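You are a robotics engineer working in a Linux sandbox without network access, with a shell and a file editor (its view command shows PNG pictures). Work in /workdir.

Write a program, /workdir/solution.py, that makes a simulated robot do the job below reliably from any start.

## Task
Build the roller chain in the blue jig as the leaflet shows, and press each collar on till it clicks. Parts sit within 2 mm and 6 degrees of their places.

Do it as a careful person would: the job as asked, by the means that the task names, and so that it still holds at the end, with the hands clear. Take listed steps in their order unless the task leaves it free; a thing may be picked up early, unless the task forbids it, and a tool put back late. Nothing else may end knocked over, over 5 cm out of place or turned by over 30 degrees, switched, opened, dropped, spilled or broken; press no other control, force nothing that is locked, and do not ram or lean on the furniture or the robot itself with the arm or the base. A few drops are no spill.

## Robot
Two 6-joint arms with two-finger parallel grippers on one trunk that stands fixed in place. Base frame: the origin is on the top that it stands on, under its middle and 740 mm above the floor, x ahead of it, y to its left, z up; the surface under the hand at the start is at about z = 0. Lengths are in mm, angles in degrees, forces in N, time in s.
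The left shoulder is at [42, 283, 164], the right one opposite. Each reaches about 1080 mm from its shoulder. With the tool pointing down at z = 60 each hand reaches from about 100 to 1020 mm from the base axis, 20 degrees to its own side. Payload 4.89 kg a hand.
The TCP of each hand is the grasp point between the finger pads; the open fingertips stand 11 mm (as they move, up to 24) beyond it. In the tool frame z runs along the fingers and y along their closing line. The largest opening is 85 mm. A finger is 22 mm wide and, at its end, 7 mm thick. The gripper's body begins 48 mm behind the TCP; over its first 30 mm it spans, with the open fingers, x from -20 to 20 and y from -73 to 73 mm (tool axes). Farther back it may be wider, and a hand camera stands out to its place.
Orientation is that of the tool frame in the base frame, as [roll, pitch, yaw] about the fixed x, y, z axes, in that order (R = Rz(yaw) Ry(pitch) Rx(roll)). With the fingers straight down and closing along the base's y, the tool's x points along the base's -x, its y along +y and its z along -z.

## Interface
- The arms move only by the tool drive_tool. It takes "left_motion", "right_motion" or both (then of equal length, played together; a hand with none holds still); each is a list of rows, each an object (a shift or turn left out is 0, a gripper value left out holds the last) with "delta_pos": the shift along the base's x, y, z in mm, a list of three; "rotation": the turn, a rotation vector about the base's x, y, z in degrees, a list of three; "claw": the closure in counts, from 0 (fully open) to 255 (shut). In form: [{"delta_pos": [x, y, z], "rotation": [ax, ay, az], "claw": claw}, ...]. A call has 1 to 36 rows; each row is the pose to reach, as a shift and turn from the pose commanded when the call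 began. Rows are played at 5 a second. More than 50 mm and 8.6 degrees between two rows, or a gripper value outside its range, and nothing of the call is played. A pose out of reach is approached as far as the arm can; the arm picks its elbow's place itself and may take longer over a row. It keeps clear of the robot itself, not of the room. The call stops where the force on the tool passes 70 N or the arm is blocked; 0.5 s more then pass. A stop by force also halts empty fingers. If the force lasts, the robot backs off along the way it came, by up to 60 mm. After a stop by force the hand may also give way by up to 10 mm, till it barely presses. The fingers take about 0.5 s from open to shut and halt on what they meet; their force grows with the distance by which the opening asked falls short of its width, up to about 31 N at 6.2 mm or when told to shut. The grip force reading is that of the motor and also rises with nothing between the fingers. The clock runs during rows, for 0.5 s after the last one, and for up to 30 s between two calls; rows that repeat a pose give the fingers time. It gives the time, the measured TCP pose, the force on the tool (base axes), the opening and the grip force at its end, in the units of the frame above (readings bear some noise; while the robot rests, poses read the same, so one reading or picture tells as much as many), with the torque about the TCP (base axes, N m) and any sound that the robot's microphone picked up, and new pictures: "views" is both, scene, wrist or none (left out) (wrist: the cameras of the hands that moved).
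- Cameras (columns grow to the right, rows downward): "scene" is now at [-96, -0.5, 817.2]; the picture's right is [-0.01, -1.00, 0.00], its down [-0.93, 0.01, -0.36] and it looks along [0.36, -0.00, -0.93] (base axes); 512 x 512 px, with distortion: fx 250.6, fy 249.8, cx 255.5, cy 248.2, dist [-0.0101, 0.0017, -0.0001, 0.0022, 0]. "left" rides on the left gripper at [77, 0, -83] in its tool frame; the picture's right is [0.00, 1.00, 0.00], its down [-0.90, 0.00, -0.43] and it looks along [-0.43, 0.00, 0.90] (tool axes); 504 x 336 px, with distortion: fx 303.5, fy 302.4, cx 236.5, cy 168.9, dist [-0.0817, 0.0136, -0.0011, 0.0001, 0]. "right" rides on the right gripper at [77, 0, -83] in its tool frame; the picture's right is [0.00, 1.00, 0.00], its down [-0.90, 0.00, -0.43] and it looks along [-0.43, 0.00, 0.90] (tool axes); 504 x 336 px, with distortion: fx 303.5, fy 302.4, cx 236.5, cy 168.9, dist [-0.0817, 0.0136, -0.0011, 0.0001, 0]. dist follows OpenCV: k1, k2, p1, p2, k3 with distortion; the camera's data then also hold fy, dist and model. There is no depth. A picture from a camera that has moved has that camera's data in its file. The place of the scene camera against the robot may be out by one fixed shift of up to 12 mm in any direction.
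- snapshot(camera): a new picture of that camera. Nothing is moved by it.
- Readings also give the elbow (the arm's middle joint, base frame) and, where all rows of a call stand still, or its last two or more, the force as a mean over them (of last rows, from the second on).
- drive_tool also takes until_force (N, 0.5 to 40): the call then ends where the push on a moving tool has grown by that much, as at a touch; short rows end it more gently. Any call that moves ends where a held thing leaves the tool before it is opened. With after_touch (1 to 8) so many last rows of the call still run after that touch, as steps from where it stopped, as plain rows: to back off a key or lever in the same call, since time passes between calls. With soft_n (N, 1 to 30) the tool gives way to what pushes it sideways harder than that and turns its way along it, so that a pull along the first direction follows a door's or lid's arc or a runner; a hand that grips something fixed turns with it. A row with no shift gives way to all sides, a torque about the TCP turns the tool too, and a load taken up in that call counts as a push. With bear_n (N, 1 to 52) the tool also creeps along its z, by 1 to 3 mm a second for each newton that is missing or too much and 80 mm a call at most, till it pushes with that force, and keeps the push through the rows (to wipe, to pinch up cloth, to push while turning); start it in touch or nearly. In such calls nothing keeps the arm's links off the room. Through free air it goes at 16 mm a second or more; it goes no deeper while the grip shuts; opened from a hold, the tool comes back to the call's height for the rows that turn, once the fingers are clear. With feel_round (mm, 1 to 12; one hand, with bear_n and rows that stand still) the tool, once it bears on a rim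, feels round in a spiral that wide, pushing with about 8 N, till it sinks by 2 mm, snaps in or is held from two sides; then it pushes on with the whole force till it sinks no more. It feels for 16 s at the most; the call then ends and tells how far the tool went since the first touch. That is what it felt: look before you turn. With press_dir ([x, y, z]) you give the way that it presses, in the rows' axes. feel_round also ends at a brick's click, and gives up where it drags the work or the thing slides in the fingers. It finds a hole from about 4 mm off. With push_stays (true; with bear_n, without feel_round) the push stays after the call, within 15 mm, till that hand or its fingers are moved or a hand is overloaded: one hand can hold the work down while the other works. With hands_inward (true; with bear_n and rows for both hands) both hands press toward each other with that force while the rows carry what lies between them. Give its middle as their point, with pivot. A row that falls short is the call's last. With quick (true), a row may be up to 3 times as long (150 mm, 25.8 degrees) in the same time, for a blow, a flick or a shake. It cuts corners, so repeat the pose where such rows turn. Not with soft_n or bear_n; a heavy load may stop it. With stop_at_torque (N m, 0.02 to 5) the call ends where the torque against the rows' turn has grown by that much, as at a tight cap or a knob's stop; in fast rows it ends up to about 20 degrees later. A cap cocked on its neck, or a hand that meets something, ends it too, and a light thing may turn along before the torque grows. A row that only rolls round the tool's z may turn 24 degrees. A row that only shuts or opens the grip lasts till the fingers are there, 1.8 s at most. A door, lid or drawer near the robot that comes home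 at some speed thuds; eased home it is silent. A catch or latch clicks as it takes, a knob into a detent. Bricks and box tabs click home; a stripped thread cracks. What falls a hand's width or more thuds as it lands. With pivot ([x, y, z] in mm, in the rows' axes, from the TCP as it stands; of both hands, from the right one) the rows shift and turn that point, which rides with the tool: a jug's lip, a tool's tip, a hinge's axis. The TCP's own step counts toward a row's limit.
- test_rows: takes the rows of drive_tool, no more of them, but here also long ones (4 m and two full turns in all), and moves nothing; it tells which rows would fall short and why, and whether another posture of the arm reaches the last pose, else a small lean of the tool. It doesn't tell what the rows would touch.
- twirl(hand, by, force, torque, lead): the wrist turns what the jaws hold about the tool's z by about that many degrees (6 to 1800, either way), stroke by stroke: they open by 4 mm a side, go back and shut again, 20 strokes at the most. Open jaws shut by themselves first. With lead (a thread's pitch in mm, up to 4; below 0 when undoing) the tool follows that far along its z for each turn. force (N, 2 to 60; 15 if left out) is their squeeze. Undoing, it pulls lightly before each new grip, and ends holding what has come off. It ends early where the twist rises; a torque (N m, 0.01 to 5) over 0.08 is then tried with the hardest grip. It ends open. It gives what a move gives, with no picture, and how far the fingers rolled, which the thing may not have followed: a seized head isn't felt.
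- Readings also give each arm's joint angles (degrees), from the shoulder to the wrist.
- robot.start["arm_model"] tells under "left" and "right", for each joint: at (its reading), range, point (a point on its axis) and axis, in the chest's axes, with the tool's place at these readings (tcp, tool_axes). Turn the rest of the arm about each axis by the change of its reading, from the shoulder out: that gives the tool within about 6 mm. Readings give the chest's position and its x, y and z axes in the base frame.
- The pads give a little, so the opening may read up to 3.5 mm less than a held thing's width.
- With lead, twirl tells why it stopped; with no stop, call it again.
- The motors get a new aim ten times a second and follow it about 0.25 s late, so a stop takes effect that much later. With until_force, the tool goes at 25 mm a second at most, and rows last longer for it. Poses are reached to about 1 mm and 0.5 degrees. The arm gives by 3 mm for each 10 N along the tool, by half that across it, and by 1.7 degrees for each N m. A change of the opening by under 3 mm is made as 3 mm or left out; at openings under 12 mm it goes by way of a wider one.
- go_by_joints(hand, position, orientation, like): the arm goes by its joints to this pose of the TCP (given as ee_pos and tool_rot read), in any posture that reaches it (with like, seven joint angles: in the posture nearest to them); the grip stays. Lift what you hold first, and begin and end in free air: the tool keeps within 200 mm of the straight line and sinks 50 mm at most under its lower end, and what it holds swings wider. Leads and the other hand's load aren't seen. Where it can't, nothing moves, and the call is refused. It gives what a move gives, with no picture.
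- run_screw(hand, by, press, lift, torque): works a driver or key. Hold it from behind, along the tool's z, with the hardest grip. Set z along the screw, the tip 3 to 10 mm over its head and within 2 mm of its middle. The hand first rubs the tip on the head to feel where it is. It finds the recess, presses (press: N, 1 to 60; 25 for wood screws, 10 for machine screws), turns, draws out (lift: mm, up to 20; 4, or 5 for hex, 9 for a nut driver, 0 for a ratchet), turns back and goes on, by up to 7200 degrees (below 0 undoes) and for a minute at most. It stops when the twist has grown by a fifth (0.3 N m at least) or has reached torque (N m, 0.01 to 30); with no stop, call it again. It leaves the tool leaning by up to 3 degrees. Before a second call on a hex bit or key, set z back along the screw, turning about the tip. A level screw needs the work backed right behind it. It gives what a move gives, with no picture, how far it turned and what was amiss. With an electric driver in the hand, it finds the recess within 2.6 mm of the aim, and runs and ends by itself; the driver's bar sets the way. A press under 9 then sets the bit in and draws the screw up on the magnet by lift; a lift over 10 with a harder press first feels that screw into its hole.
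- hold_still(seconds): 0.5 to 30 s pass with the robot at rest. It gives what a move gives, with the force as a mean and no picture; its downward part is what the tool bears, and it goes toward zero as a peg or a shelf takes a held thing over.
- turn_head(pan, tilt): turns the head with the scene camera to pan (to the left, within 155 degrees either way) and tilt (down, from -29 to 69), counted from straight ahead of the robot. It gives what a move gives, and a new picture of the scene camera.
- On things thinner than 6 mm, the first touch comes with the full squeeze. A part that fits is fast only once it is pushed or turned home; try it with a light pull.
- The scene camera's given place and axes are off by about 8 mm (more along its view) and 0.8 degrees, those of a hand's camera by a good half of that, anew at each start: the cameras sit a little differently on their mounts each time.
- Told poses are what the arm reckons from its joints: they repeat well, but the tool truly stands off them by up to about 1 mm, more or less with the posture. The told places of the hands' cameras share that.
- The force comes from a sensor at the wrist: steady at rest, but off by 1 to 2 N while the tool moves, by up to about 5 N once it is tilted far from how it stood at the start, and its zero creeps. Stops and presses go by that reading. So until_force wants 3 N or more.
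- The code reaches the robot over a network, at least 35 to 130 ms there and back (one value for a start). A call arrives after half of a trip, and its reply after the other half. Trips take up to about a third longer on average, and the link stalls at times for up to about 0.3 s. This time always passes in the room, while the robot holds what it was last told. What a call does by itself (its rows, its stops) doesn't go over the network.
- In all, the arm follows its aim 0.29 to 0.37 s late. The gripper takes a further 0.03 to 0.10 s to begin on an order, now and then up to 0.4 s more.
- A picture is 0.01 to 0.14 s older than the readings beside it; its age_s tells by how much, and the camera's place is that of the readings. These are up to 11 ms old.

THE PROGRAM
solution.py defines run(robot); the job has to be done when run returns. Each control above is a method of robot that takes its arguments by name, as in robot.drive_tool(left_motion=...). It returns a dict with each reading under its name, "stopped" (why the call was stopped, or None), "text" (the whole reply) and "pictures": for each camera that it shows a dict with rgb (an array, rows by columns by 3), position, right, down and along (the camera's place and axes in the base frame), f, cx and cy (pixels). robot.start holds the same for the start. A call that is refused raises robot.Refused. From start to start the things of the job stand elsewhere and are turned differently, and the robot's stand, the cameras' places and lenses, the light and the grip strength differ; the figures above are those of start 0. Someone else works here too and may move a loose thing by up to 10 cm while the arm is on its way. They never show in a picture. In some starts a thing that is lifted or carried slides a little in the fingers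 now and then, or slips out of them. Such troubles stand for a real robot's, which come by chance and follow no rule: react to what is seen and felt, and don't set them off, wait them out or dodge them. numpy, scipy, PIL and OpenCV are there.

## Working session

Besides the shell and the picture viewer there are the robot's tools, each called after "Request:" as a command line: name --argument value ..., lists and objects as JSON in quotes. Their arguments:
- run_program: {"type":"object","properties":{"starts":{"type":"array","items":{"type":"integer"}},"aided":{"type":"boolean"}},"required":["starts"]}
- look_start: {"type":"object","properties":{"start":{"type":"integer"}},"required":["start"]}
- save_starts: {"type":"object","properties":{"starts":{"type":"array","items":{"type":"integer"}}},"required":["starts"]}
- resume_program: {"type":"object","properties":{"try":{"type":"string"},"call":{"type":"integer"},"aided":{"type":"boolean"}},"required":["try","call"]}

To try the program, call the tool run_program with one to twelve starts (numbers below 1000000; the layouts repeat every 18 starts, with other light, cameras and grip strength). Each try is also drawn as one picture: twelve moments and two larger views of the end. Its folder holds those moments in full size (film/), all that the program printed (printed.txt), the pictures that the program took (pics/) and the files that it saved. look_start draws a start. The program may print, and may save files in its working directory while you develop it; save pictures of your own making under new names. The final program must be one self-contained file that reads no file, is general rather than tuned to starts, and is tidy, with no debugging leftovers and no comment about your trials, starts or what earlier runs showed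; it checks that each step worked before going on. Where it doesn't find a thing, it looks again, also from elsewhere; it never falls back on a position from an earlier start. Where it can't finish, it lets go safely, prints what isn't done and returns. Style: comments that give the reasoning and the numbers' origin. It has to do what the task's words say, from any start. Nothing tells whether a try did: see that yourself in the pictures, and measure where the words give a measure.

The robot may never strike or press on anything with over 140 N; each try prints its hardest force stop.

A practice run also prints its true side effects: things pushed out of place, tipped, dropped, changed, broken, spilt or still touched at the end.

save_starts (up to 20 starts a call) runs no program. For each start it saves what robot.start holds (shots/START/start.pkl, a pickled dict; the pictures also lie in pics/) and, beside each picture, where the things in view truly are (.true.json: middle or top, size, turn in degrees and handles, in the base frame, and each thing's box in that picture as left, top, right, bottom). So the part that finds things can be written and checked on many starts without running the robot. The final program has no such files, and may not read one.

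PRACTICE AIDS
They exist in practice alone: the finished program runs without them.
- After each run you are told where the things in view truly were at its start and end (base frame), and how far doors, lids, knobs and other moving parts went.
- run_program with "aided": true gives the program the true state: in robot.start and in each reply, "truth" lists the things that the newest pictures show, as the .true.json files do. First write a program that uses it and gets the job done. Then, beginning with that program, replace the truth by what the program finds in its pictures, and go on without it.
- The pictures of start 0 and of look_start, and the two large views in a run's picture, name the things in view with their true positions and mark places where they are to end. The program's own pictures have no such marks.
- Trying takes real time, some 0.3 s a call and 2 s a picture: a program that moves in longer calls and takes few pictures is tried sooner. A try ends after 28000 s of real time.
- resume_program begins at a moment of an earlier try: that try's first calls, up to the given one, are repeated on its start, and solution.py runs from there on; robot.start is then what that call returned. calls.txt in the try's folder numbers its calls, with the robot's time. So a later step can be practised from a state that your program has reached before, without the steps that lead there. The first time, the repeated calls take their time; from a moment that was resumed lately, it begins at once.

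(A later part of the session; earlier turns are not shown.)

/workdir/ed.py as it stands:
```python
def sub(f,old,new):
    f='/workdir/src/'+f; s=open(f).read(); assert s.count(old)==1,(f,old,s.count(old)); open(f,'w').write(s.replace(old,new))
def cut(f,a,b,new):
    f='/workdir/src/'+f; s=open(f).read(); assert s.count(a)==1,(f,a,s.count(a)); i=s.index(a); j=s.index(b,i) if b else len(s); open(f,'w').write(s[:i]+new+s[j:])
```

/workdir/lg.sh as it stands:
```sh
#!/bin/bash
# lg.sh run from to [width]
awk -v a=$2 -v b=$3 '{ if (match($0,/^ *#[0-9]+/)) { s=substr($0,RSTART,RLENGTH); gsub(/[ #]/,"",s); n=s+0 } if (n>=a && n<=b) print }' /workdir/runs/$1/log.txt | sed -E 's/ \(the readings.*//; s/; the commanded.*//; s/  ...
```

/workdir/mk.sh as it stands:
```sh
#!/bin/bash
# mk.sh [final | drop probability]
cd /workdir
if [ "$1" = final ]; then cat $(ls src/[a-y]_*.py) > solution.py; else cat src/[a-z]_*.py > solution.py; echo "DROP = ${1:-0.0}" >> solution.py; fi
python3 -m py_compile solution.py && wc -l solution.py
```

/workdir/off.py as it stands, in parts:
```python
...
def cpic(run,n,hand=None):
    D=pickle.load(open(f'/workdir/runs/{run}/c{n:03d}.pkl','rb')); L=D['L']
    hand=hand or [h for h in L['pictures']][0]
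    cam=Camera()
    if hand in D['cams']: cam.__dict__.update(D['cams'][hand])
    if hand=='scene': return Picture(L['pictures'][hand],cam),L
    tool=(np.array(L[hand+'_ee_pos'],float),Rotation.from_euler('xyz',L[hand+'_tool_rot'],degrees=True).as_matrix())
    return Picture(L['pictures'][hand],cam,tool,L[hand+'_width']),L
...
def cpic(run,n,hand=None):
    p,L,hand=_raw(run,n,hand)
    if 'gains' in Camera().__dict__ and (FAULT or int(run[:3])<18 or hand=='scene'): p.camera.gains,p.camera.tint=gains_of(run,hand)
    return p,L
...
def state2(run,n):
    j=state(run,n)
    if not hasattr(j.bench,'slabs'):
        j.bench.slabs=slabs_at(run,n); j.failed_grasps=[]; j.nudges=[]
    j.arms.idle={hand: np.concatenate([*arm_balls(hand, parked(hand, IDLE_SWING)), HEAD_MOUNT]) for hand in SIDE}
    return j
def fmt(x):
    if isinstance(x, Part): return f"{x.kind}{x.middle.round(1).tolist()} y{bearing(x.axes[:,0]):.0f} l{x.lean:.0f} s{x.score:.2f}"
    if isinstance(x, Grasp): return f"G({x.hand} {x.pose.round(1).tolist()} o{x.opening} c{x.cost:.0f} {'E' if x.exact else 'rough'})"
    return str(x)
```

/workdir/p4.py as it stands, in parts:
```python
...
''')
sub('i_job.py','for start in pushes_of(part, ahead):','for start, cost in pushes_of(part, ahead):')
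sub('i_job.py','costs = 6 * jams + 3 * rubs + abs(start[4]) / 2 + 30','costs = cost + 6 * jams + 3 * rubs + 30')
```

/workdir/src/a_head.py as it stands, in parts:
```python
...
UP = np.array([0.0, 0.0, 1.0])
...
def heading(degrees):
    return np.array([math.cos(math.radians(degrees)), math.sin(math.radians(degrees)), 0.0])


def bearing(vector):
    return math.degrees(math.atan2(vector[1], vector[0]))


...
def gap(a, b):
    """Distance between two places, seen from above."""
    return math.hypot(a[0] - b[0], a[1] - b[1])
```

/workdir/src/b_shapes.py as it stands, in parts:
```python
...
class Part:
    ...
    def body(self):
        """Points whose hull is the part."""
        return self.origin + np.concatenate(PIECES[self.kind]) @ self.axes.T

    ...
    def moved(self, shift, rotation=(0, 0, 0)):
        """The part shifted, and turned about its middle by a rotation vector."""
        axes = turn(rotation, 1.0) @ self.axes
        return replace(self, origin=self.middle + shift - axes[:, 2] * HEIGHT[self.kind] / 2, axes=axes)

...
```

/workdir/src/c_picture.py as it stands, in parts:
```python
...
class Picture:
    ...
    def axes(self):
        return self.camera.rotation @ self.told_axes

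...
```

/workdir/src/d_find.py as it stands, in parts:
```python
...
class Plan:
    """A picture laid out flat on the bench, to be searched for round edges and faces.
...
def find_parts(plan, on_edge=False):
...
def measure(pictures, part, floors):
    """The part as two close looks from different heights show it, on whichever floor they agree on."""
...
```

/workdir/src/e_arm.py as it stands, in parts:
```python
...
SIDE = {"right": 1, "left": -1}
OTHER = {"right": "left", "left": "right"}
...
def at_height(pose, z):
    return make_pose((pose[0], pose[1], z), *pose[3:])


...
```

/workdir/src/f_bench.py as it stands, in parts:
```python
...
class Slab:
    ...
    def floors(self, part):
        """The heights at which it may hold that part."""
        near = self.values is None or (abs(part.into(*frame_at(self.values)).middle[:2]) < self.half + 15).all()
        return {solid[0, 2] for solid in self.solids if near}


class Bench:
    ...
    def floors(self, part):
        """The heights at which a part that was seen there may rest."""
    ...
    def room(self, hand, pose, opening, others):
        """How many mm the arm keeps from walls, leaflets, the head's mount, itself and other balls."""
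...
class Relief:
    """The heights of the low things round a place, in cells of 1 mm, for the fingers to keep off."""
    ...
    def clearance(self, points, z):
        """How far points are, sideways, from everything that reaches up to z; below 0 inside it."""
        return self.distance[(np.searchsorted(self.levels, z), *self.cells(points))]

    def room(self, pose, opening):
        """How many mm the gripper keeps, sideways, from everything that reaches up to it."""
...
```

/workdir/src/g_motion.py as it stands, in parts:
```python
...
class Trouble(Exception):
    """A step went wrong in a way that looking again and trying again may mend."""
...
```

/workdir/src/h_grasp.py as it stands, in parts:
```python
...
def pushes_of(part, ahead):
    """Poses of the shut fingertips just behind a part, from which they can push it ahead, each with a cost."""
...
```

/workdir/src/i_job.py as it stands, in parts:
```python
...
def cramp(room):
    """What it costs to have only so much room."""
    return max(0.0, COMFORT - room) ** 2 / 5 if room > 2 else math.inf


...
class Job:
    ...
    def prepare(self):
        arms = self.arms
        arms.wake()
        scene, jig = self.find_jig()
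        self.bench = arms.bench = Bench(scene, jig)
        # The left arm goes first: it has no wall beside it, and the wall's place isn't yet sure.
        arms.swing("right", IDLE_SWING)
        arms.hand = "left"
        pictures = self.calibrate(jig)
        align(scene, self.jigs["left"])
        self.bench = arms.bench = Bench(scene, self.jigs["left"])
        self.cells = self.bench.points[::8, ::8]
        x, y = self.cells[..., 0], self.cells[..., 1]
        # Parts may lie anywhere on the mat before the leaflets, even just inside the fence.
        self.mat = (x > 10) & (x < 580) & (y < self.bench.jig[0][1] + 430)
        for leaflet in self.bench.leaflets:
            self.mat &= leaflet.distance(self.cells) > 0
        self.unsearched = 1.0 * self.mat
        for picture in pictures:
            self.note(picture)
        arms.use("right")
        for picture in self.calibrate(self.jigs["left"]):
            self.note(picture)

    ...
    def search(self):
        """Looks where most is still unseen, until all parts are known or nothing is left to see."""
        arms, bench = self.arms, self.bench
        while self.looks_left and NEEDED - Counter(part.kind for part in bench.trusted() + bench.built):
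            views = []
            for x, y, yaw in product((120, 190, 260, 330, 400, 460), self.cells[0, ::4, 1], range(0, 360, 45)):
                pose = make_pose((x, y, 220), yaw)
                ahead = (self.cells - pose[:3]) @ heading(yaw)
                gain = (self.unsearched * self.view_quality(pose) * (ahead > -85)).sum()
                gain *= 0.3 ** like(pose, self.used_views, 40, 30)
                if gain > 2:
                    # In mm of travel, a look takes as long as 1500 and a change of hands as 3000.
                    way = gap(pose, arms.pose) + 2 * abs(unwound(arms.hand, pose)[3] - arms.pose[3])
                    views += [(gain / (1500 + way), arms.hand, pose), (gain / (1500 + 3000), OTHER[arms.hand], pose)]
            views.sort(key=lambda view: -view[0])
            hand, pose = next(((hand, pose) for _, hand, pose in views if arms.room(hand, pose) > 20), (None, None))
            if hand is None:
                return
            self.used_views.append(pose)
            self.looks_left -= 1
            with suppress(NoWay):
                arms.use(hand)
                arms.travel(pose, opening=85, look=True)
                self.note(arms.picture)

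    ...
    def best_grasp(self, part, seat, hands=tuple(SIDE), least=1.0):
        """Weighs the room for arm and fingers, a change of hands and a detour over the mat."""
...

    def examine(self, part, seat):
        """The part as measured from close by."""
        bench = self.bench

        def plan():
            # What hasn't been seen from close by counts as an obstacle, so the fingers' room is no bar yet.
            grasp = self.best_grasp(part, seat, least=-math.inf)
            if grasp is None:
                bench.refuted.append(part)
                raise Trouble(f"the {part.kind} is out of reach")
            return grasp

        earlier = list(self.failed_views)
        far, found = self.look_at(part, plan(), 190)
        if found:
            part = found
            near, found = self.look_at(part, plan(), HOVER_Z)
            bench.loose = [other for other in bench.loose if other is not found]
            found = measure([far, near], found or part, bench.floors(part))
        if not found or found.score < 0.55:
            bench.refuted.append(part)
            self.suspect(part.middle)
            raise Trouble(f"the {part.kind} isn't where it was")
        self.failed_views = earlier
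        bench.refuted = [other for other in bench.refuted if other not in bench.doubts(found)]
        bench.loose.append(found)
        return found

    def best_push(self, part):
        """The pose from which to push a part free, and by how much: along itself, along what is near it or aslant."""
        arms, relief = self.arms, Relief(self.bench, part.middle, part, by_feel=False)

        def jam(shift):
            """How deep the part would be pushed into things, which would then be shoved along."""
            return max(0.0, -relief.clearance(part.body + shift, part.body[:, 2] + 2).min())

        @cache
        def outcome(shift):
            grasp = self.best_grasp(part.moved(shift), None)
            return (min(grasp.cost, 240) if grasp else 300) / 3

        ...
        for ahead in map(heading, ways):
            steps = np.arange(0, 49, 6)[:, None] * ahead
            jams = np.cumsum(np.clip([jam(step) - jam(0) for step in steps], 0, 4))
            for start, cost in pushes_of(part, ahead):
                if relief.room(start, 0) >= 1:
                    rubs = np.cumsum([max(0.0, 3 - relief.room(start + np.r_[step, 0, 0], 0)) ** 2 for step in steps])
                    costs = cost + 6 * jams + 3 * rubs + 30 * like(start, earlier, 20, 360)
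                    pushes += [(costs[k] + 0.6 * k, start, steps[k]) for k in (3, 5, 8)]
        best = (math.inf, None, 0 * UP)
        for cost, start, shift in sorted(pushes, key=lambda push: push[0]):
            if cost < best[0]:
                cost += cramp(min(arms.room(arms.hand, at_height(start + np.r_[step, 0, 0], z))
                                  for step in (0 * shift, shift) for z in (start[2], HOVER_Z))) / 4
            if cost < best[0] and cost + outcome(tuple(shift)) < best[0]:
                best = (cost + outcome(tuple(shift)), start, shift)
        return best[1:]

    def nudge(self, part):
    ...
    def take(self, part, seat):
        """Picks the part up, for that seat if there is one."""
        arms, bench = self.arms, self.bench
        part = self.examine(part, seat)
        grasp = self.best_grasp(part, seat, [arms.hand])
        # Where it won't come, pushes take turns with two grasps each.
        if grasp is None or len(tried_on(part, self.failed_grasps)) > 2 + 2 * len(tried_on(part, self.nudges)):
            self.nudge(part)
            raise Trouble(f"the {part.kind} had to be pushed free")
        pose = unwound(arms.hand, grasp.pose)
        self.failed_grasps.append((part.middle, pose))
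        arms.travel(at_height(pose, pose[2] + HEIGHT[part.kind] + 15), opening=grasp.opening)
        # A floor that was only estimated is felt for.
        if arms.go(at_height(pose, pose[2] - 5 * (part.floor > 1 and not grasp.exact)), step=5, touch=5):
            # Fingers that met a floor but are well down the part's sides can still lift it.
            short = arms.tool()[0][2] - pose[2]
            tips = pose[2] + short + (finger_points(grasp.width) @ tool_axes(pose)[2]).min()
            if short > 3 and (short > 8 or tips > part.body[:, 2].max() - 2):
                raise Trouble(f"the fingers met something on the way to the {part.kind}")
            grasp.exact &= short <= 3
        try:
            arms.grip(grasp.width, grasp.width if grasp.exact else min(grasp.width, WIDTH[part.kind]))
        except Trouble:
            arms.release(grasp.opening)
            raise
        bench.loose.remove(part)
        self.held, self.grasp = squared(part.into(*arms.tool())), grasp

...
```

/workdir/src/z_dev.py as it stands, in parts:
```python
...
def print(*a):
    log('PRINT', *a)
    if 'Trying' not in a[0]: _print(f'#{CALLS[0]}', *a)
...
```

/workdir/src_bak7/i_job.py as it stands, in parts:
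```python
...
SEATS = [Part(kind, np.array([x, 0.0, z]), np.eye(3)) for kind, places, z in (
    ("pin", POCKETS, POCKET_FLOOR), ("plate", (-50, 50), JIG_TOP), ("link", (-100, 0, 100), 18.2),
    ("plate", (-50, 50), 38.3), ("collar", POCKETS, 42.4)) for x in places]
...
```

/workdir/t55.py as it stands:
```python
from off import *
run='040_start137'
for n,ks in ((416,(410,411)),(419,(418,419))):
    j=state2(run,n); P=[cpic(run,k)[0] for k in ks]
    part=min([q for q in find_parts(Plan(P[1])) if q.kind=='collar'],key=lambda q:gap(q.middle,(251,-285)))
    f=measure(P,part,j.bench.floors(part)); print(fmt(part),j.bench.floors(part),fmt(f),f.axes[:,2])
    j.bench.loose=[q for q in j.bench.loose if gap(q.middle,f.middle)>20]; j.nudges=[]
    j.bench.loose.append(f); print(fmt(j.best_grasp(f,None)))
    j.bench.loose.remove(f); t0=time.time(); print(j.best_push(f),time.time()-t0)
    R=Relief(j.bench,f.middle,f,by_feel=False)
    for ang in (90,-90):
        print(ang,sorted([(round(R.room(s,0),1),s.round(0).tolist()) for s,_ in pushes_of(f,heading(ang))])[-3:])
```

```bash
cd /workdir && cat > p5.py <<'E'
from ed import *
sub('i_job.py','''            grasp = self.best_grasp(part.moved(shift), None)
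''','''            grasp = jam(shift) < jam(0) + 4 and self.best_grasp(part.moved(shift), None)
''')
E
python3 p5.py; python3 t55.py | grep -v "^-\?90"; ls runs | tail -40 | tr '\n' ' '; grep -l "nudge" runs/03[5-9]*/log.txt runs/040*/log.txt runs/03[0-4]*/log.txt
```

```text
collar[251.3, -280.2, 8.5] y0 l0 s1.00 {np.float64(38.5), np.float64(18.3), np.float64(42.6), 14.0} collar[249.3, -284.5, 18.5] y0 l0 s0.69 [-0. -0.  1.]
None
(array([ 227.  , -273.33,   41.6 ,   15.  ,   20.  ]), array([15.59, -9.  ,  0.  ])) 0.5833938121795654
collar[256.8, -284.6, 8.5] y0 l0 s1.00 {np.float64(38.5), np.float64(18.3), np.float64(42.6), 14.0} collar[250.8, -284.9, 22.4] y92 l90 s0.54 [1.   0.04 0.  ]
None
(array([ 228.72, -271.25,   44.6 ,   17.26,   20.  ]), array([15.93, -8.38,  0.  ])) 0.6844818592071533
031_start119 031_start84 031_start85 031_start86 031_start87 031_start88 031_start89 031_start93 031_start94 032_start103 032_start120 032_start121 032_start122 032_start123 032_start124 032_start125 032_start126 032_start127 032_start128 032_start129 032_start130 033_start130 034_start128 035_start103 036_start130 037_start130 038_start130 039_start130 040_start131 040_start132 040_start133 040_start134 040_start135 040_start136 040_start137 040_start138 040_start139 040_start140 040_start141 040_start142 runs/035_start103/log.txt
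runs/038_start130/log.txt
runs/039_start130/log.txt
runs/040_start137/log.txt
runs/030_start83/log.txt
runs/031_start85/log.txt
runs/032_start103/log.txt
runs/032_start121/log.txt
runs/032_start128/log.txt
runs/033_start130/log.txt
```

```bash
cd /workdir && cat > t56.py <<'E'
from off import *
run='040_start137'
n,ks=416,(410,411)
j=state2(run,n); P=[cpic(run,k)[0] for k in ks]
part=min([q for q in find_parts(Plan(P[1])) if q.kind=='collar'],key=lambda q:gap(q.middle,(251,-285)))
f=measure(P,part,j.bench.floors(part))
j.bench.loose=[q for q in j.bench.loose if gap(q.middle,f.middle)>20]; j.nudges=[]
print(j.bench.jig[0], bearing(j.bench.jig[1][:,0]))
relief=Relief(j.bench,f.middle,f,by_feel=False); part=f
def jam(shift): return max(0.0, -relief.clearance(part.body + shift, part.body[:, 2] + 2).min())
for ang in (-30,90,-90):
    ahead=heading(ang); steps=np.arange(0,49,6)[:,None]*ahead
    print(ang,[round(float(jam(s)),1) for s in steps],[fmt(j.best_grasp(part.moved(steps[k]),None)) for k in (3,5,8)])
    for s,c in pushes_of(part,ahead):
        if relief.room(s,0)>=1: print('   ',s.round(0),c,[round(relief.room(s+np.r_[st,0,0],0),1) for st in steps],j.arms.room(j.arms.hand,s))
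E
python3 t56.py
```

```text
[ 265.02 -240.24    0.  ] 89.96523722482412
-30 [4.0, 10.0, 12.0, 11.0, 12.0, 10.0, 5.0, 0.0, 0.0] ['G(left [264.9, -293.5, 40.1, 90.0, 0.0] o27.0 c54 rough)', 'None', 'G(right [295.9, -308.5, 40.1, 0.0, 0.0] o27.0 c12 rough)']
    [ 230. -273.   39.  -30.    0.] 0.0 [3.0, -2.0, -4.4, -9.0, -12.0, -12.0, -12.0, -12.0, -12.0] -8.175357625631506
    [ 232. -269.   39.  -30.    0.] 8.333333333333334 [3.0, -2.0, -6.0, -12.0, -12.0, -12.0, -12.0, -12.0, -12.0] -4.962991982546214
    [ 227. -278.   39.  -30.    0.] 8.333333333333334 [3.0, -2.0, -4.4, -7.0, -12.0, -12.0, -12.0, -12.0, -12.0] -11.26043009943318
    [ 234. -266.   39.  -30.    0.] 27.0 [2.0, -3.0, -8.0, -11.0, -12.0, -12.0, -12.0, -12.0, -11.0] -2.3095986187789492
    [ 225. -281.   39.  -30.    0.] 27.0 [3.2, -3.0, -4.6, -5.0, -10.0, -11.0, -12.0, -12.0, -12.0] -13.627872437967312
    [ 223. -270.   39.   15.    0.] 0.0 [15.0, 10.0, 5.0, 0.0, -5.0, -11.0, -12.0, -12.0, -12.0] -9.707533288627673
    [ 227. -273.   42.   15.   20.] 10.0 [9.8, 4.4, 0.0, -4.0, -9.0, -12.0, -12.0, -12.0, -12.0] 32.33809392128157
    [ 226. -265.   39.   15.    0.] 8.333333333333334 [13.0, 8.0, 2.0, -3.0, -8.0, -12.0, -12.0, -12.0, -12.0] -6.51930399051929
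    [ 221. -274.   39.   15.    0.] 8.333333333333334 [16.4, 10.6, 5.0, -0.4, -5.0, -8.0, -12.0, -12.0, -12.0] -14.297450598916726
    [ 228. -262.   39.   15.    0.] 27.0 [11.0, 6.0, 0.0, -5.0, -10.0, -12.0, -12.0, -12.0, -12.0] -3.8803684152406106
    [ 219. -277.   39.   15.    0.] 27.0 [16.2, 10.6, 5.0, 0.0, -4.0, -6.0, -11.0, -12.0, -12.0] -18.52898673824832
    [ 226. -271.   39.   60.    0.] 0.0 [1.0, 1.4, -2.0, -7.0, -12.0, -12.0, -12.0, -12.0, -12.0] -9.0269918825322
    [ 227. -270.   42.   60.  -20.] 10.0 [5.0, -1.0, -6.0, -11.0, -12.0, -12.0, -12.0, -12.0, -12.0] -inf
    [ 224. -276.   41.   60.  -35.] 17.5 [7.0, 1.0, -4.0, -9.0, -12.0, -12.0, -12.0, -12.0, -12.0] -inf
    [ 224. -276.   39.   60.    0.] 8.333333333333334 [6.4, 6.0, 1.0, -5.0, -10.0, -12.0, -12.0, -12.0, -12.0] -12.094893786824528
    [ 222. -279.   39.   60.    0.] 27.0 [10.2, 8.0, 3.0, -3.0, -8.0, -11.0, -12.0, -12.0, -12.0] -14.44505406981581
    [ 223. -270.   39.  105.    0.] 0.0 [2.0, -2.0, -4.4, -5.4, -8.0, -12.0, -12.0, -12.0, -12.0] -9.707533288627673
    [ 221. -274.   39.  105.    0.] 8.333333333333334 [5.0, 1.0, -3.4, -6.0, -6.0, -11.0, -12.0, -12.0, -12.0] -12.760633802041085
    [ 219. -277.   39.  105.    0.] 27.0 [7.2, 3.6, -0.4, -4.0, -4.4, -9.0, -11.0, -12.0, -12.0] -15.0959525138843
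    [ 230. -273.   39.  150.    0.] 0.0 [3.0, -2.0, -4.4, -9.0, -12.0, -12.0, -12.0, -12.0, -12.0] -8.175357625631506
    [ 232. -269.   39.  150.    0.] 8.333333333333334 [3.0, -2.0, -6.0, -12.0, -12.0, -12.0, -12.0, -12.0, -12.0] -4.962991982546242
    [ 227. -278.   39.  150.    0.] 8.333333333333334 [3.0, -2.0, -4.4, -7.0, -12.0, -12.0, -12.0, -12.0, -12.0] -11.26043009943318
    [ 234. -266.   39.  150.    0.] 27.0 [2.0, -3.0, -8.0, -11.0, -12.0, -12.0, -12.0, -12.0, -11.0] -2.3095986187789777
    [ 225. -281.   39.  150.    0.] 27.0 [3.2, -3.0, -4.6, -5.0, -10.0, -11.0, -12.0, -12.0, -12.0] -13.627872437967355
    [ 223. -270.   39.  195.    0.] 0.0 [15.0, 10.0, 5.0, 0.0, -5.0, -11.0, -12.0, -12.0, -12.0] -inf
    [ 227. -273.   42.  195.  -20.] 10.0 [9.8, 4.4, 0.0, -4.0, -9.0, -12.0, -12.0, -12.0, -12.0] -inf
    [ 226. -265.   39.  195.    0.] 8.333333333333334 [13.0, 8.0, 2.0, -3.0, -8.0, -12.0, -12.0, -12.0, -12.0] -inf
    [ 221. -274.   39.  195.    0.] 8.333333333333334 [16.4, 10.6, 5.0, -0.4, -5.0, -8.0, -12.0, -12.0, -12.0] -inf
    [ 228. -262.   39.  195.    0.] 27.0 [11.0, 6.0, 0.0, -5.0, -10.0, -12.0, -12.0, -12.0, -12.0] -inf
    [ 219. -277.   39.  195.    0.] 27.0 [16.2, 10.6, 5.0, 0.0, -4.0, -6.0, -11.0, -12.0, -12.0] -inf
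    [ 226. -271.   39.  240.    0.] 0.0 [1.0, 1.4, -2.0, -7.0, -12.0, -12.0, -12.0, -12.0, -12.0] -9.0269918825322
    [ 227. -270.   42.  240.   20.] 10.0 [5.0, -1.0, -6.0, -11.0, -12.0, -12.0, -12.0, -12.0, -12.0] -inf
    [ 224. -276.   41.  240.   35.] 17.5 [7.0, 1.0, -4.0, -9.0, -12.0, -12.0, -12.0, -12.0, -12.0] -inf
    [ 224. -276.   39.  240.    0.] 8.333333333333334 [6.4, 6.0, 1.0, -5.0, -10.0, -12.0, -12.0, -12.0, -12.0] -12.094893786824528
    [ 222. -279.   39.  240.    0.] 27.0 [10.2, 8.0, 3.0, -3.0, -8.0, -11.0, -12.0, -12.0, -12.0] -14.44505406981581
    [ 223. -270.   39.  285.    0.] 0.0 [2.0, -2.0, -4.4, -5.4, -8.0, -12.0, -12.0, -12.0, -12.0] -9.707533288627673
    [ 221. -274.   39.  285.    0.] 8.333333333333334 [5.0, 1.0, -3.4, -6.0, -6.0, -11.0, -12.0, -12.0, -12.0] -12.760633802041085
    [ 219. -277.   39.  285.    0.] 27.0 [7.2, 3.6, -0.4, -4.0, -4.4, -9.0, -11.0, -12.0, -12.0] -15.0959525138843
90 [4.0, 4.0, 4.0, 4.0, 4.0, 4.0, 4.0, 4.0, 4.0] ['None', 'None', 'None']
    [ 240. -311.   39.  180.    0.] 27.0 [2.0, 2.0, 2.0, 2.0, 2.0, 2.0, 2.0, 2.0, 2.0] -inf
    [ 240. -311.   39.  360.    0.] 27.0 [2.0, 2.0, 2.0, 2.0, 2.0, 2.0, 2.0, 2.0, 2.0] -23.26113923576756
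-90 [4.0, 4.0, 4.0, 4.0, 4.0, 4.0, 4.0, 4.0, 4.0] ['None', 'None', 'None']
    [ 240. -258.   39.    0.    0.] 27.0 [2.0, 2.0, 2.0, 2.0, 2.0, 2.0, 2.0, 2.0, 2.0] 4.500793151807272
    [ 240. -258.   39.  180.    0.] 27.0 [2.0, 2.0, 2.0, 2.0, 2.0, 2.0, 2.0, 2.0, 2.0] -inf
```

```bash
cd /workdir && cat > p6.py <<'E'
from ed import *
sub('i_job.py','''    def examine(self, part, seat):
        """The part as measured from close by."""''','''    def examine(self, part, seat, hands):
        """The part as measured from close by, with whichever of those hands is best placed to take it."""''')
sub('i_job.py','''            grasp = self.best_grasp(part, seat, least=-math.inf)
            if grasp is None:
                bench.refuted''','''            grasp = self.best_grasp(part, seat, hands, least=-math.inf)
            if grasp is None:
                bench.refuted''')
sub('i_job.py','''    def best_push(self, part):
        """The pose from which to push a part free, and by how much: along itself, along what is near it or aslant."""
        arms, relief = self.arms, Relief(self.bench, part.middle, part, by_feel=False)
''','''    def best_push(self, part, hand):
        """The cost, first pose and shift of the best push: along the part, along what is near it or aslant."""
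        arms, relief = self.arms, Relief(self.bench, part.middle, part, by_feel=False)
''')
sub('i_job.py','''        best = (math.inf, None, 0 * UP)
        for cost, start, shift in sorted(pushes, key=lambda push: push[0]):
            if cost < best[0]:
                cost += cramp(min(arms.room(arms.hand, at_height(start + np.r_[step, 0, 0], z))
''','''        best = (math.inf, None, None)
        self.bench.loose.remove(part)
        for cost, start, shift in sorted(pushes, key=lambda push: push[0]):
            if cost < best[0]:
                cost += cramp(min(arms.room(hand, at_height(start + np.r_[step, 0, 0], z))
''')
sub('i_job.py','''        return best[1:]
''','''        self.bench.loose.append(part)
        return best
''')
sub('i_job.py','''        arms, bench = self.arms, self.bench
        bench.loose.remove(part)
        start, shift = self.best_push(part)
        bench.loose.append(part.moved(shift / 2))
        if start is None:
            raise Trouble(f"there is no room to take the {part.kind}")
        self.nudges.append((part.middle, start))
''','''        arms = self.arms
        _, start, shift = self.best_push(part, arms.hand)
        if start is None:
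            raise Trouble(f"there is no room to take the {part.kind}")
        self.nudges.append((part.middle, start))
        part.origin = part.origin + shift / 2
''')
sub('i_job.py','''        part = self.examine(part, seat)
        grasp = self.best_grasp(part, seat, [arms.hand])
''','''        part = self.examine(part, seat, SIDE)
        if self.best_grasp(part, seat, [arms.hand]) is None:
            # The arms' reckonings differ by up to 2 mm, so the other hand has to measure for itself.
            other = OTHER[arms.hand]
            if self.best_grasp(part, seat, [other]) or (
                    self.best_push(part, other)[0] + 10 < self.best_push(part, arms.hand)[0]):
                part = self.examine(part, seat, [other])
        grasp = self.best_grasp(part, seat, [arms.hand])
''')
E
python3 p6.py; cat > t55.py <<'E'
from off import *
run='040_start137'
for n,ks in ((416,(410,411)),(419,(418,419))):
    j=state2(run,n); P=[cpic(run,k)[0] for k in ks]
    part=min([q for q in find_parts(Plan(P[1])) if q.kind=='collar'],key=lambda q:gap(q.middle,(251,-285)))
    f=measure(P,part,j.bench.floors(part)); print(fmt(part),j.bench.floors(part),fmt(f),f.axes[:,2])
    j.bench.loose=[q for q in j.bench.loose if gap(q.middle,f.middle)>20]; j.nudges=[]
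    j.bench.loose.append(f); print(fmt(j.best_grasp(f,None)))
    for h in SIDE: t0=time.time(); print(h,j.best_push(f,h),time.time()-t0)
E
python3 t55.py; cat > t49.py <<'E'
from off import *
for arg in sys.argv[1:]:
    run,n,kind=arg.split(':'); n=int(n); j=state2(run,n)
    print(run,n,[None if s.values is None else s.values.round(1) for s in j.bench.slabs], j.arms.hand)
    for part in list(j.bench.loose):
        if part.kind==kind:
            seat=next(s for s in SEATS[len(j.filled):] if s.kind==kind)
            t0=time.time(); g=j.best_grasp(part,seat); t1=time.time()
            print('  ',fmt(part),fmt(g),f'{t1-t0:.1f}', j.bench.floors(part))
            for h in SIDE: print('      push',h,j.best_push(part,h))
E
for r in 035_start103 038_start130 039_start130 034_start128 030_start83 031_start85 032_start121; do ls runs/$r/s*.gz | xargs -n1 basename | tr '\n' ' '; echo; grep -E "^#[0-9]+ nudge" runs/$r/log.txt | cut -c1-150; done
```

```text
collar[251.3, -280.2, 8.5] y0 l0 s1.00 {np.float64(38.5), np.float64(18.3), np.float64(42.6), 14.0} collar[249.3, -284.5, 18.5] y0 l0 s0.69 [-0. -0.  1.]
None
right (np.float64(357.8), array([ 227.  , -273.33,   41.6 ,   15.  ,   20.  ]), array([15.59, -9.  ,  0.  ])) 0.49396395683288574
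left (np.float64(140.8), array([ 240.29, -258.12,   39.3 ,    0.  ,    0.  ]), array([  0., -18.,   0.])) 0.9315781593322754
collar[256.8, -284.6, 8.5] y0 l0 s1.00 {np.float64(38.5), np.float64(18.3), np.float64(42.6), 14.0} collar[250.8, -284.9, 22.4] y92 l90 s0.54 [1.   0.04 0.  ]
None
right (np.float64(402.8), array([ 228.72, -271.25,   44.6 ,   17.26,   20.  ]), array([15.93, -8.38,  0.  ])) 0.5839877128601074
left (np.float64(194.8), array([ 226.38, -263.71,   44.3 ,  -12.74,    0.  ]), array([  9.61, -15.22,   0.  ])) 0.5417830944061279

#257 nudge (collar[247.1, 124.7, 8.4] y105 l90 s0.60) -> None

#42 nudge (plate[372.6, -195.8, 2.2] y-92 l0 s0.91) -> None
#51 nudge (plate[372.7, -195.6, 2.2] y88 l0 s1.00) -> None
#61 nudge (plate[372.7, -195.8, 2.2] y88 l0 s1.00) -> None
#73 nudge (collar[173.8, -88.6, 4.5] y0 l0 s1.00) -> None
#82 nudge (collar[174.0, -88.7, 4.5] y0 l0 s0.99) -> None
#91 nudge (link[97.5, -108.8, 10.1] y-84 l0 s0.99) -> None
#101 nudge (link[97.5, -108.9, 10.2] y96 l0 s1.00) -> None

#43 nudge (plate[373.4, -195.5, 2.2] y-92 l0 s0.93) -> None
#53 nudge (plate[373.1, -195.7, 2.2] y-92 l0 s1.00) -> None
#64 nudge (plate[373.3, -195.7, 2.2] y88 l0 s1.00) -> None
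#77 nudge (collar[174.2, -88.6, 4.5] y0 l0 s1.00) -> None
#87 nudge (collar[174.0, -88.8, 4.5] y0 l0 s1.00) -> None
#97 nudge (link[97.5, -108.7, 10.1] y96 l0 s0.99) -> None

s053.pkl.gz s061.pkl.gz s070.pkl.gz s199.pkl.gz 
#53 nudge (collar[232.6, -353.9, 8.4] y85 l90 s0.66) -> None
#61 nudge (collar[234.0, -335.3, 8.4] y87 l90 s0.72) -> None
#70 nudge (collar[234.4, -331.2, 8.4] y91 l90 s0.73) -> None
s221.pkl.gz s224.pkl.gz 
#221 nudge (collar[334.7, 216.4, 8.4] y13 l90 s0.60) -> None
s138.pkl.gz s158.pkl.gz s245.pkl.gz 
#245 nudge (collar[329.9, 220.5, 8.4] y120 l90 s0.61) -> Nonels: cannot access 'runs/035_start103/s*.gz': No such file or directory
basename: missing operand
Try 'basename --help' for more information.
ls: cannot access 'runs/038_start130/s*.gz': No such file or directory
basename: missing operand
Try 'basename --help' for more information.
ls: cannot access 'runs/039_start130/s*.gz': No such file or directory
basename: missing operand
Try 'basename --help' for more information.
ls: cannot access 'runs/034_start128/s*.gz': No such file or directory
basename: missing operand
Try 'basename --help' for more information.
```

```bash
cd /workdir && grep -hE "^#[0-9]+ measure" runs/03[0-9]*/log.txt runs/040*/log.txt runs/02[5-9]*/log.txt | awk '{s=substr($NF,2); if (s+0<0.7) print $4,$5,$6,$7,$8,$9}' | sort | awk '{print}' | head -90; python3 t49.py 030_start83:53:collar 031_start85:221:collar 032_start121:245:collar 032_start103:$(ls runs/032_start103/s*.gz | tail -1 | sed 's/.*\/s0*//; s/.pkl.gz//'):collar 2>&1 | cut -c1-200
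```

```text
collar[232.6, -353.9, 8.4] y85 l90 s0.66
collar[233.5, -335.7, 8.4] y93 l90 s0.69
collar[246.3, 124.4, 8.4] y129 l90 s0.54
collar[246.9, 124.7, 8.4] y113 l90 s0.54
collar[247.1, 124.7, 8.4] y105 l90 s0.60
collar[247.4, 124.5, 8.4] y137 l90 s0.57
collar[247.9, 124.6, 8.4] y141 l90 s0.48
collar[248.0, 124.6, 8.4] y156 l90 s0.68
collar[248.2, 125.8, 8.4] y62 l90 s0.69
collar[249.3, -284.5, 18.5] y0 l0 s0.69
collar[249.4, 125.4, 4.5] y0 l0 s0.69
collar[255.2, -284.5, 8.4] y96 l90 s0.57
collar[255.3, -285.5, 8.4] y92 l90 s0.63
collar[255.3, -285.6, 8.4] y91 l90 s0.62
collar[255.3, -285.9, 8.4] y91 l90 s0.67
collar[255.4, -285.6, 8.4] y92 l90 s0.68
collar[255.4, -285.8, 8.4] y91 l90 s0.67
collar[255.5, -285.2, 8.4] y93 l90 s0.60
collar[255.5, -285.4, 8.4] y90 l90 s0.65
collar[255.5, -285.4, 8.4] y91 l90 s0.61
collar[255.5, -285.6, 8.4] y91 l90 s0.64
collar[255.5, -285.7, 8.4] y91 l90 s0.68
collar[255.5, -285.7, 8.4] y92 l90 s0.66
collar[255.5, -285.8, 8.4] y92 l90 s0.62
collar[255.6, -285.5, 8.4] y92 l90 s0.67
collar[255.6, -285.7, 8.4] y92 l90 s0.65
collar[255.7, -285.5, 8.4] y93 l90 s0.65
collar[255.7, -285.7, 8.4] y92 l90 s0.65
collar[255.7, -285.7, 8.4] y92 l90 s0.67
collar[255.7, -285.7, 8.4] y93 l90 s0.64
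collar[255.8, -285.4, 8.4] y92 l90 s0.65
collar[255.8, -285.5, 8.4] y91 l90 s0.62
collar[255.9, -285.5, 8.4] y91 l90 s0.68
collar[256.0, -285.7, 8.4] y91 l90 s0.69
collar[256.0, -285.8, 8.4] y92 l90 s0.60
collar[256.0, -286.0, 8.4] y91 l90 s0.65
collar[305.2, 231.1, 8.4] y25 l90 s0.54
collar[317.1, 218.5, 4.5] y-0 l0 s0.50
collar[329.9, 220.0, 8.4] y120 l90 s0.64
collar[329.9, 220.5, 8.4] y120 l90 s0.61
collar[334.7, 216.4, 8.4] y13 l90 s0.60
pin[178.8, -94.0, 5.5] y-109 l95 s0.41
pin[344.7, 268.5, 22.1] y0 l0 s0.65
plate[299.8, -209.8, 10.1] y-86 l8 s0.66
030_start83 53 [None, array([315.3,   5.9,  -0. ])] left
Traceback (most recent call last):
  File "/workdir/t49.py", line 8, in <module>
    t0=time.time(); g=j.best_grasp(part,seat); t1=time.time()
                      ~~~~~~~~~~~~^^^^^^^^^^^
  File "sol", line 1659, in best_grasp
AttributeError: 'Job' object has no attribute 'detour'
```

```bash
cd /workdir && cat > p7.py <<'E'
from ed import *
sub('i_job.py','''        if not found or found.score < 0.55:
''','''        # Of a collar on its side only half the outline shows well.
        if not found or found.score < (0.45 if found.lying else 0.55):
''')
E
python3 p7.py; sed -i 's/^    j.arms.idle={hand/    j.detour=getattr(j,"detour",80)\n&/' off.py;  python3 t49.py 030_start83:53:collar 031_start85:221:collar 032_start121:245:collar 2>&1 | cut -c1-200; n=$(grep -n "stopped" runs/040_start137/log.txt | grep -v "left the tool" | head -3); echo "$n" | cut -c1-250; 
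```

```text
030_start83 53 [None, array([315.3,   5.9,  -0. ])] left
   collar[352.2, -303.2, 8.5] y0 l0 s1.00 G(left [352.2, -303.2, 30.1, 180.0, 0.0] o27.0 c80 rough) 0.9 {0.0, np.float64(8.0), 42.0, np.float64(16.0)}
      push right (np.float64(1.8506384157575213), array([ 329.81, -303.25,   29.3 ,    0.06,    0.  ]), array([18.  ,  0.02,  0.  ]))
      push left (np.float64(1.8506384157575213), array([ 329.81, -303.25,   29.3 ,    0.06,    0.  ]), array([18.  ,  0.02,  0.  ]))
   collar[174.4, -218.7, 8.5] y0 l0 s1.00 G(left [174.4, -218.7, 30.1, 180.0, 0.0] o27.0 c80 rough) 0.8 {0.0, np.float64(8.0), 42.0, np.float64(16.0)}
      push right (np.float64(11.850638415757523), array([ 149.49, -220.09,   31.6 ,   45.  ,   20.  ]), array([18.,  0.,  0.]))
      push left (np.float64(1.8506384157575213), array([ 174.41, -196.23,   29.3 ,  -90.  ,    0.  ]), array([ -0., -18.,   0.]))
   collar[182.8, -142.8, 8.5] y0 l0 s1.00 G(left [182.8, -142.8, 30.1, 180.0, 0.0] o27.0 c80 rough) 0.8 {0.0, np.float64(8.0), 42.0, np.float64(16.0)}
      push right (np.float64(1.8506384157575213), array([ 182.83, -120.42,   29.3 ,  -90.02,    0.  ]), array([ -0., -18.,   0.]))
      push left (np.float64(1.8506384157575213), array([ 182.83, -120.42,   29.3 ,  -90.02,    0.  ]), array([ -0., -18.,   0.]))
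   collar[233.6, -341.5, 8.4] y85 l90 s0.66 G(left [230.8, -341.3, 27.0, 175.4, -35.0] o28.0 c122 rough) 0.1 {0.0, np.float64(8.0), 14.0, np.float64(16.0)}
      push right (np.float64(31.930933860194585), array([ 230.96, -368.25,   27.6 ,  180.06,  -20.  ]), array([-0.02, 18.  ,  0.  ]))
      push left (np.float64(25.930768281804422), array([ 232.14, -314.73,   32.6 ,    0.06,   20.  ]), array([  0.02, -18.  ,   0.  ]))
031_start85 221 [array([ 272.7, -283.6,   14.3]), array([262.1, 193.3,   1.1])] left
   collar[318.2, 233.9, 8.4] y13 l90 s0.60 None 0.0 {0.0, 42.0, np.float64(12.0)}
      push right (np.float64(206.07439880371095), array([336.83, 253.94,  32.6 , -91.68,  20.  ]), array([-13.09, -12.35,   0.  ]))
      push left (np.float64(206.07439880371095), array([336.83, 253.94,  32.6 , -91.68,  20.  ]), array([-13.09, -12.35,   0.  ]))
032_start121 245 [array([ 273.2, -283.2,   14.3]), array([262.6, 192.3,   2. ])] left
   collar[317.4, 220.4, 8.4] y120 l90 s0.61 None 0.0 {0.0, 42.0, np.float64(12.0)}
      push right (np.float64(1334.3), array([329.93, 241.97,  30.21, -74.54,  35.  ]), array([ -8.87, -15.66,   0.  ]))
      push left (np.float64(1334.3), array([329.93, 241.97,  30.21, -74.54,  35.  ]), array([ -8.87, -15.66,   0.  ]))
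234:   #146 t472 r n4 [368.6, -518.8, 40.3] y-71 w21.6  TOUCH  stopped in row 2 (right hand): the force on the tool passed its limit at 70 N (the readings are from after the stop); the commande
236:#147 take (plate[368.6, -518.3, 18.2] y109 l0 s0.96, plate[-50.0, 0.0, 16.2] y0 l0 s1.00) RAISED Trouble('stopped in row 2 (right hand): the force on the tool passed its limit at 70 N (the readings are from after the stop); the commanded pose is 
237:PRINT Trying again, as stopped in row 2 (right hand): the force on the tool passed its limit at 70 N (the readings are from after the stop); the commanded pose is now the measured one.
```

```bash
cd /workdir && ./lg.sh 040_start137 140 156 260; python3 - <<'E'
from off import *
run='040_start137'
for k in (142,143,149,150):
    try: p,L=cpic(run,k)
    except Exception: continue
    print(k,[(t['name'],t['centre'],t['yaw'],t['tilt']) for t in L['truth'] if 'plate' in t['name']])
E
grep -h "passed its limit\|blocked" runs/0[23]*/log.txt runs/040*/log.txt | grep "^   #" | cut -c1-160
```

```text
   #140 t452 r n3 [363.7, -445.7, 92.2] y-71 w0.0
   #141 t454 r n5 [330.2, -420, 220.1] y-90 w85.3   PIC
#141 handiest ((plate[243.7, -561.6, 18.2] y109 s0.97, plate[368.6, -518.3, 18.2] y109 s0.96, plate[327.4, -529.9, 18.2] y109 s0.95, plate[285.3, -547.1, 18.2] y109 s0.94), plate[-50, 0, 16.2] y0 s1.00) -> plate[368.6, -518.3, 18.2] y109 s0.96
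   #142 t459 r n5 [368.4, -518.5, 189.7] y-71 w31.3   PIC
#142 look_at (plate[368.6, -518.3, 18.2] y109 s0.96, G(right [368.6, -518.3, 39.8, 289, -0] o31 c82 rough), 190) -> (pic, plate[368.7, -518.9, 18.2] y109 s0.95)
   #143 t464 r n5 [368.7, -519.1, 89.8] y-71 w31.3   PIC
#143 look_at (plate[368.7, -518.9, 18.2] y109 s0.95, G(right [368.7, -518.9, 39.8, 289.1, -0] o31 c81 rough), 90.00) -> (pic, plate[368.6, -518.2, 18.2] y-71 s0.90)
#143 measure  -> plate[368.7, -518.4, 18.2] y-71 s0.87
   #144 t469 r n3 [368.4, -518.9, 58.8] y-71 w31.3
   #145 t471 r n7 [368.9, -519.2, 39.5] y-71 w31.3 F[0, 0.7, 1.2] TOUCH
   #146 t472 r n4 [368.6, -518.8, 40.3] y-71 w21.6  TOUCH  stopped in row 2 (right hand): the force on the tool passed its limit at 70 N
   #147 t473 r n4 [368.8, -518.9, 40.3] y-71 w31.3
#147 take (plate[368.6, -518.3, 18.2] y109 s0.96, plate[-50, 0, 16.2] y0 s1.00) RAISED Trouble('stopped in row 2 (right hand): the force on the tool passed its limit at 70 N
PRINT Trying again, as stopped in row 2 (right hand): the force on the tool passed its limit at 70 N
   #148 t475 r n4 [368.2, -518.7, 90.2] y-71 w31.3
#148 handiest ((plate[285.4, -547, 18.2] y-71 s0.92, plate[327.6, -530.4, 18.2] y-71 s0.99, plate[244, -562.1, 18.2] y-71 s0.95, plate[368.7, -518.4, 18.2] y-71 s0.87), plate[-50, 0, 16.2] y0 s1.00) -> plate[327.6, -530.4, 18.2] y-71 s0.99
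   #149 t480 r n20 [334.3, -528.3, 173.5] y79 w31.3
   #150 t482 r n6 [328, -530.3, 190.5] y109 w31.3   PIC
#150 look_at (plate[327.6, -530.4, 18.2] y-71 s0.99, G(right [327.6, -530.4, 39.8, 109.4, 0] o31 c87 rough), 190) -> (pic, plate[327.7, -529.9, 18.2] y109 s1.00)
   #151 t488 r n5 [327.3, -529.8, 90.2] y109 w31.3   PIC
#151 look_at (plate[327.7, -529.9, 18.2] y109 s1.00, G(right [327.7, -529.9, 39.8, 109.5, -0] o31 c83 rough), 90.00) -> (pic, plate[327.5, -529.9, 18.2] y109 s1.00)
#151 measure  -> plate[327.5, -529.9, 18.2] y110 s1.00
   #152 t492 r n3 [326.9, -529.6, 59.3] y109 w31.3
   #153 t494 r n7 [327.3, -529.8, 39.2] y109 w31.3 F[-0.1, 0.2, 1.4] TOUCH
   #154 t496 r n4 [327.4, -529.8, 40.6] y109 w18.4
#154 take (plate[327.6, -530.4, 18.2] y-71 s0.99, plate[-50, 0, 16.2] y0 s1.00) -> plate[0.1, 0, 22.4] y180 l180 s1.00 G(right [327.5, -529.9, 39.8, 109.5, -0] o31 c83 rough)
   #155 t499 r n13 [387.7, -387.8, 38.7] y109 w18.4
   #156 t501 r n11 [388.2, -387.6, 24.4] y109 w18.4 F[0.1, 0.3, 0.9] TOUCH
142 [('outer plate', [244.0, -560.0, 18.0], -71.0, 0), ('outer plate', [286.0, -546.0, 18.0], -71.0, 0), ('outer plate', [328.0, -529.0, 18.0], -70.0, 0), ('outer plate', [369.0, -517.0, 18.0], -71.0, 0), ('plate rest', [306.0, -539.0, 8.0], -71.0, 0)]
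143 [('outer plate', [244.0, -560.0, 18.0], -71.0, 0), ('outer plate', [286.0, -546.0, 18.0], -71.0, 0), ('outer plate', [328.0, -529.0, 18.0], -70.0, 0), ('outer plate', [369.0, -517.0, 18.0], -71.0, 0), ('plate rest', [306.0, -539.0, 8.0], -71.0, 0)]
150 [('outer plate', [244.0, -561.0, 18.0], -71.0, 0), ('outer plate', [286.0, -546.0, 18.0], -71.0, 0), ('outer plate', [328.0, -529.0, 18.0], -70.0, 0), ('outer plate', [368.0, -517.0, 18.0], -71.0, 0), ('plate rest', [306.0, -539.0, 8.0], -71.0, 0)]
   #181 t492 l n17 [120.0, -288.2, 90.4] y-177 w85.2  TOUCH  stopped in row 14 (left hand): the arm was blocked (arm near the robot's body); the commanded pose 
   #185 t507 l n17 [119.6, -288.5, 90.6] y-177 w85.2  TOUCH  stopped in row 14 (left hand): the arm was blocked (arm near the robot's body); the commanded pose 
   #189 t522 l n17 [119.9, -288.4, 90.5] y-177 w85.2  TOUCH  stopped in row 14 (left hand): the arm was blocked (arm near the robot's body); the commanded pose 
   #193 t537 l n20 [121.6, -286.6, 89.6] y2 w85.2  TOUCH  stopped in row 18 (left hand): the arm was blocked (arm near the robot's body); the commanded pose is 
   #197 t552 l n17 [120.0, -288.0, 90.8] y-177 w85.2  TOUCH  stopped in row 14 (left hand): the arm was blocked (arm near the robot's body); the commanded pose 
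   #201 t567 l n17 [120.3, -288.1, 90.6] y-176 w85.2  TOUCH  stopped in row 14 (left hand): the arm was blocked (arm near the robot's body); the commanded pose 
   #205 t582 l n20 [121.3, -286.5, 89.5] y2 w85.2  TOUCH  stopped in row 18 (left hand): the arm was blocked (arm near the robot's body); the commanded pose is 
   #209 t598 l n17 [120.4, -287.8, 90.5] y-176 w85.2  TOUCH  stopped in row 14 (left hand): the arm was blocked (arm near the robot's body); the commanded pose 
   #213 t612 l n17 [119.9, -288.1, 90.5] y-176 w85.2  TOUCH  stopped in row 14 (left hand): the arm was blocked (arm near the robot's body); the commanded pose 
   #217 t627 l n17 [124.0, -288.6, 90.0] y-176 w85.2  TOUCH  stopped in row 14 (left hand): the arm was blocked (arm near the robot's body); the commanded pose 
   #221 t642 l n17 [123.0, -288.0, 89.9] y-177 w84.8  TOUCH  stopped in row 15 (left hand): the arm was blocked (arm near the robot's body); the commanded pose 
   #225 t657 l n17 [119.9, -288.8, 90.6] y-176 w85.2  TOUCH  stopped in row 14 (left hand): the arm was blocked (arm near the robot's body); the commanded pose 
   #229 t671 l n17 [120.1, -288.1, 90.5] y-176 w85.2  TOUCH  stopped in row 14 (left hand): the arm was blocked (arm near the robot's body); the commanded pose 
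   #233 t685 l n17 [119.6, -287.8, 89.9] y-176 w85.2  TOUCH  stopped in row 14 (left hand): the arm was blocked (arm near the robot's body); the commanded pose 
   #237 t700 l n17 [120.4, -288.8, 90.1] y-177 w85.2  TOUCH  stopped in row 14 (left hand): the arm was blocked (arm near the robot's body); the commanded pose 
   #241 t714 l n17 [119.7, -288.5, 90.9] y-177 w85.2  TOUCH  stopped in row 14 (left hand): the arm was blocked (arm near the robot's body); the commanded pose 
   #245 t729 l n17 [120.2, -288.8, 89.9] y-176 w85.2  TOUCH  stopped in row 14 (left hand): the arm was blocked (arm near the robot's body); the commanded pose 
   #249 t743 l n17 [123.7, -288.4, 90.5] y-176 w85.2  TOUCH  stopped in row 14 (left hand): the arm was blocked (arm near the robot's body); the commanded pose 
   #253 t758 l n17 [120.1, -287.9, 90.3] y-176 w85.2  TOUCH  stopped in row 14 (left hand): the arm was blocked (arm near the robot's body); the commanded pose 
   #257 t772 l n17 [119.9, -288.7, 90.5] y-177 w85.2  TOUCH  stopped in row 14 (left hand): the arm was blocked (arm near the robot's body); the commanded pose 
   #261 t787 l n17 [120.8, -288.3, 90.5] y-176 w85.2  TOUCH  stopped in row 14 (left hand): the arm was blocked (arm near the robot's body); the commanded pose 
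   #265 t802 l n17 [123.5, -288.1, 89.7] y-177 w85.2  TOUCH  stopped in row 14 (left hand): the arm was blocked (arm near the robot's body); the commanded pose 
   #269 t817 l n17 [120.2, -288.4, 91.1] y-177 w85.2  TOUCH  stopped in row 14 (left hand): the arm was blocked (arm near the robot's body); the commanded pose 
   #273 t831 l n17 [119.2, -288.6, 90.3] y-177 w84.8  TOUCH  stopped in row 14 (left hand): the arm was blocked (arm near the robot's body); the commanded pose 
   #277 t846 l n17 [120.0, -288.4, 90.2] y-177 w85.2  TOUCH  stopped in row 14 (left hand): the arm was blocked (arm near the robot's body); the commanded pose 
   #281 t860 l n17 [120.5, -288.4, 90.4] y-177 w85.2  TOUCH  stopped in row 14 (left hand): the arm was blocked (arm near the robot's body); the commanded pose 
   #285 t875 l n17 [123.2, -288.1, 89.6] y-177 w84.8  TOUCH  stopped in row 15 (left hand): the arm was blocked (arm near the robot's body); the commanded pose 
   #289 t890 l n17 [123.4, -288.2, 89.9] y-177 w85.2  TOUCH  stopped in row 14 (left hand): the arm was blocked (arm near the robot's body); the commanded pose 
   #293 t905 l n17 [119.8, -288.9, 90.6] y-177 w84.8  TOUCH  stopped in row 14 (left hand): the arm was blocked (arm near the robot's body); the commanded pose 
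   #146 t472 r n4 [368.6, -518.8, 40.3] y-71 w21.6  TOUCH  stopped in row 2 (right hand): the force on the tool passed its limit at 70 N (the readings are from 
```

```bash
cd /workdir && python3 -m pyflakes --version 2>/dev/null; ./mk.sh 0.3 && awk 'length>120' src/[a-y]_*.py; df -h /workdir | tail -1
```

```text
2125 solution.py
/dev/vda        252G  9.2G   72G  12% /
```

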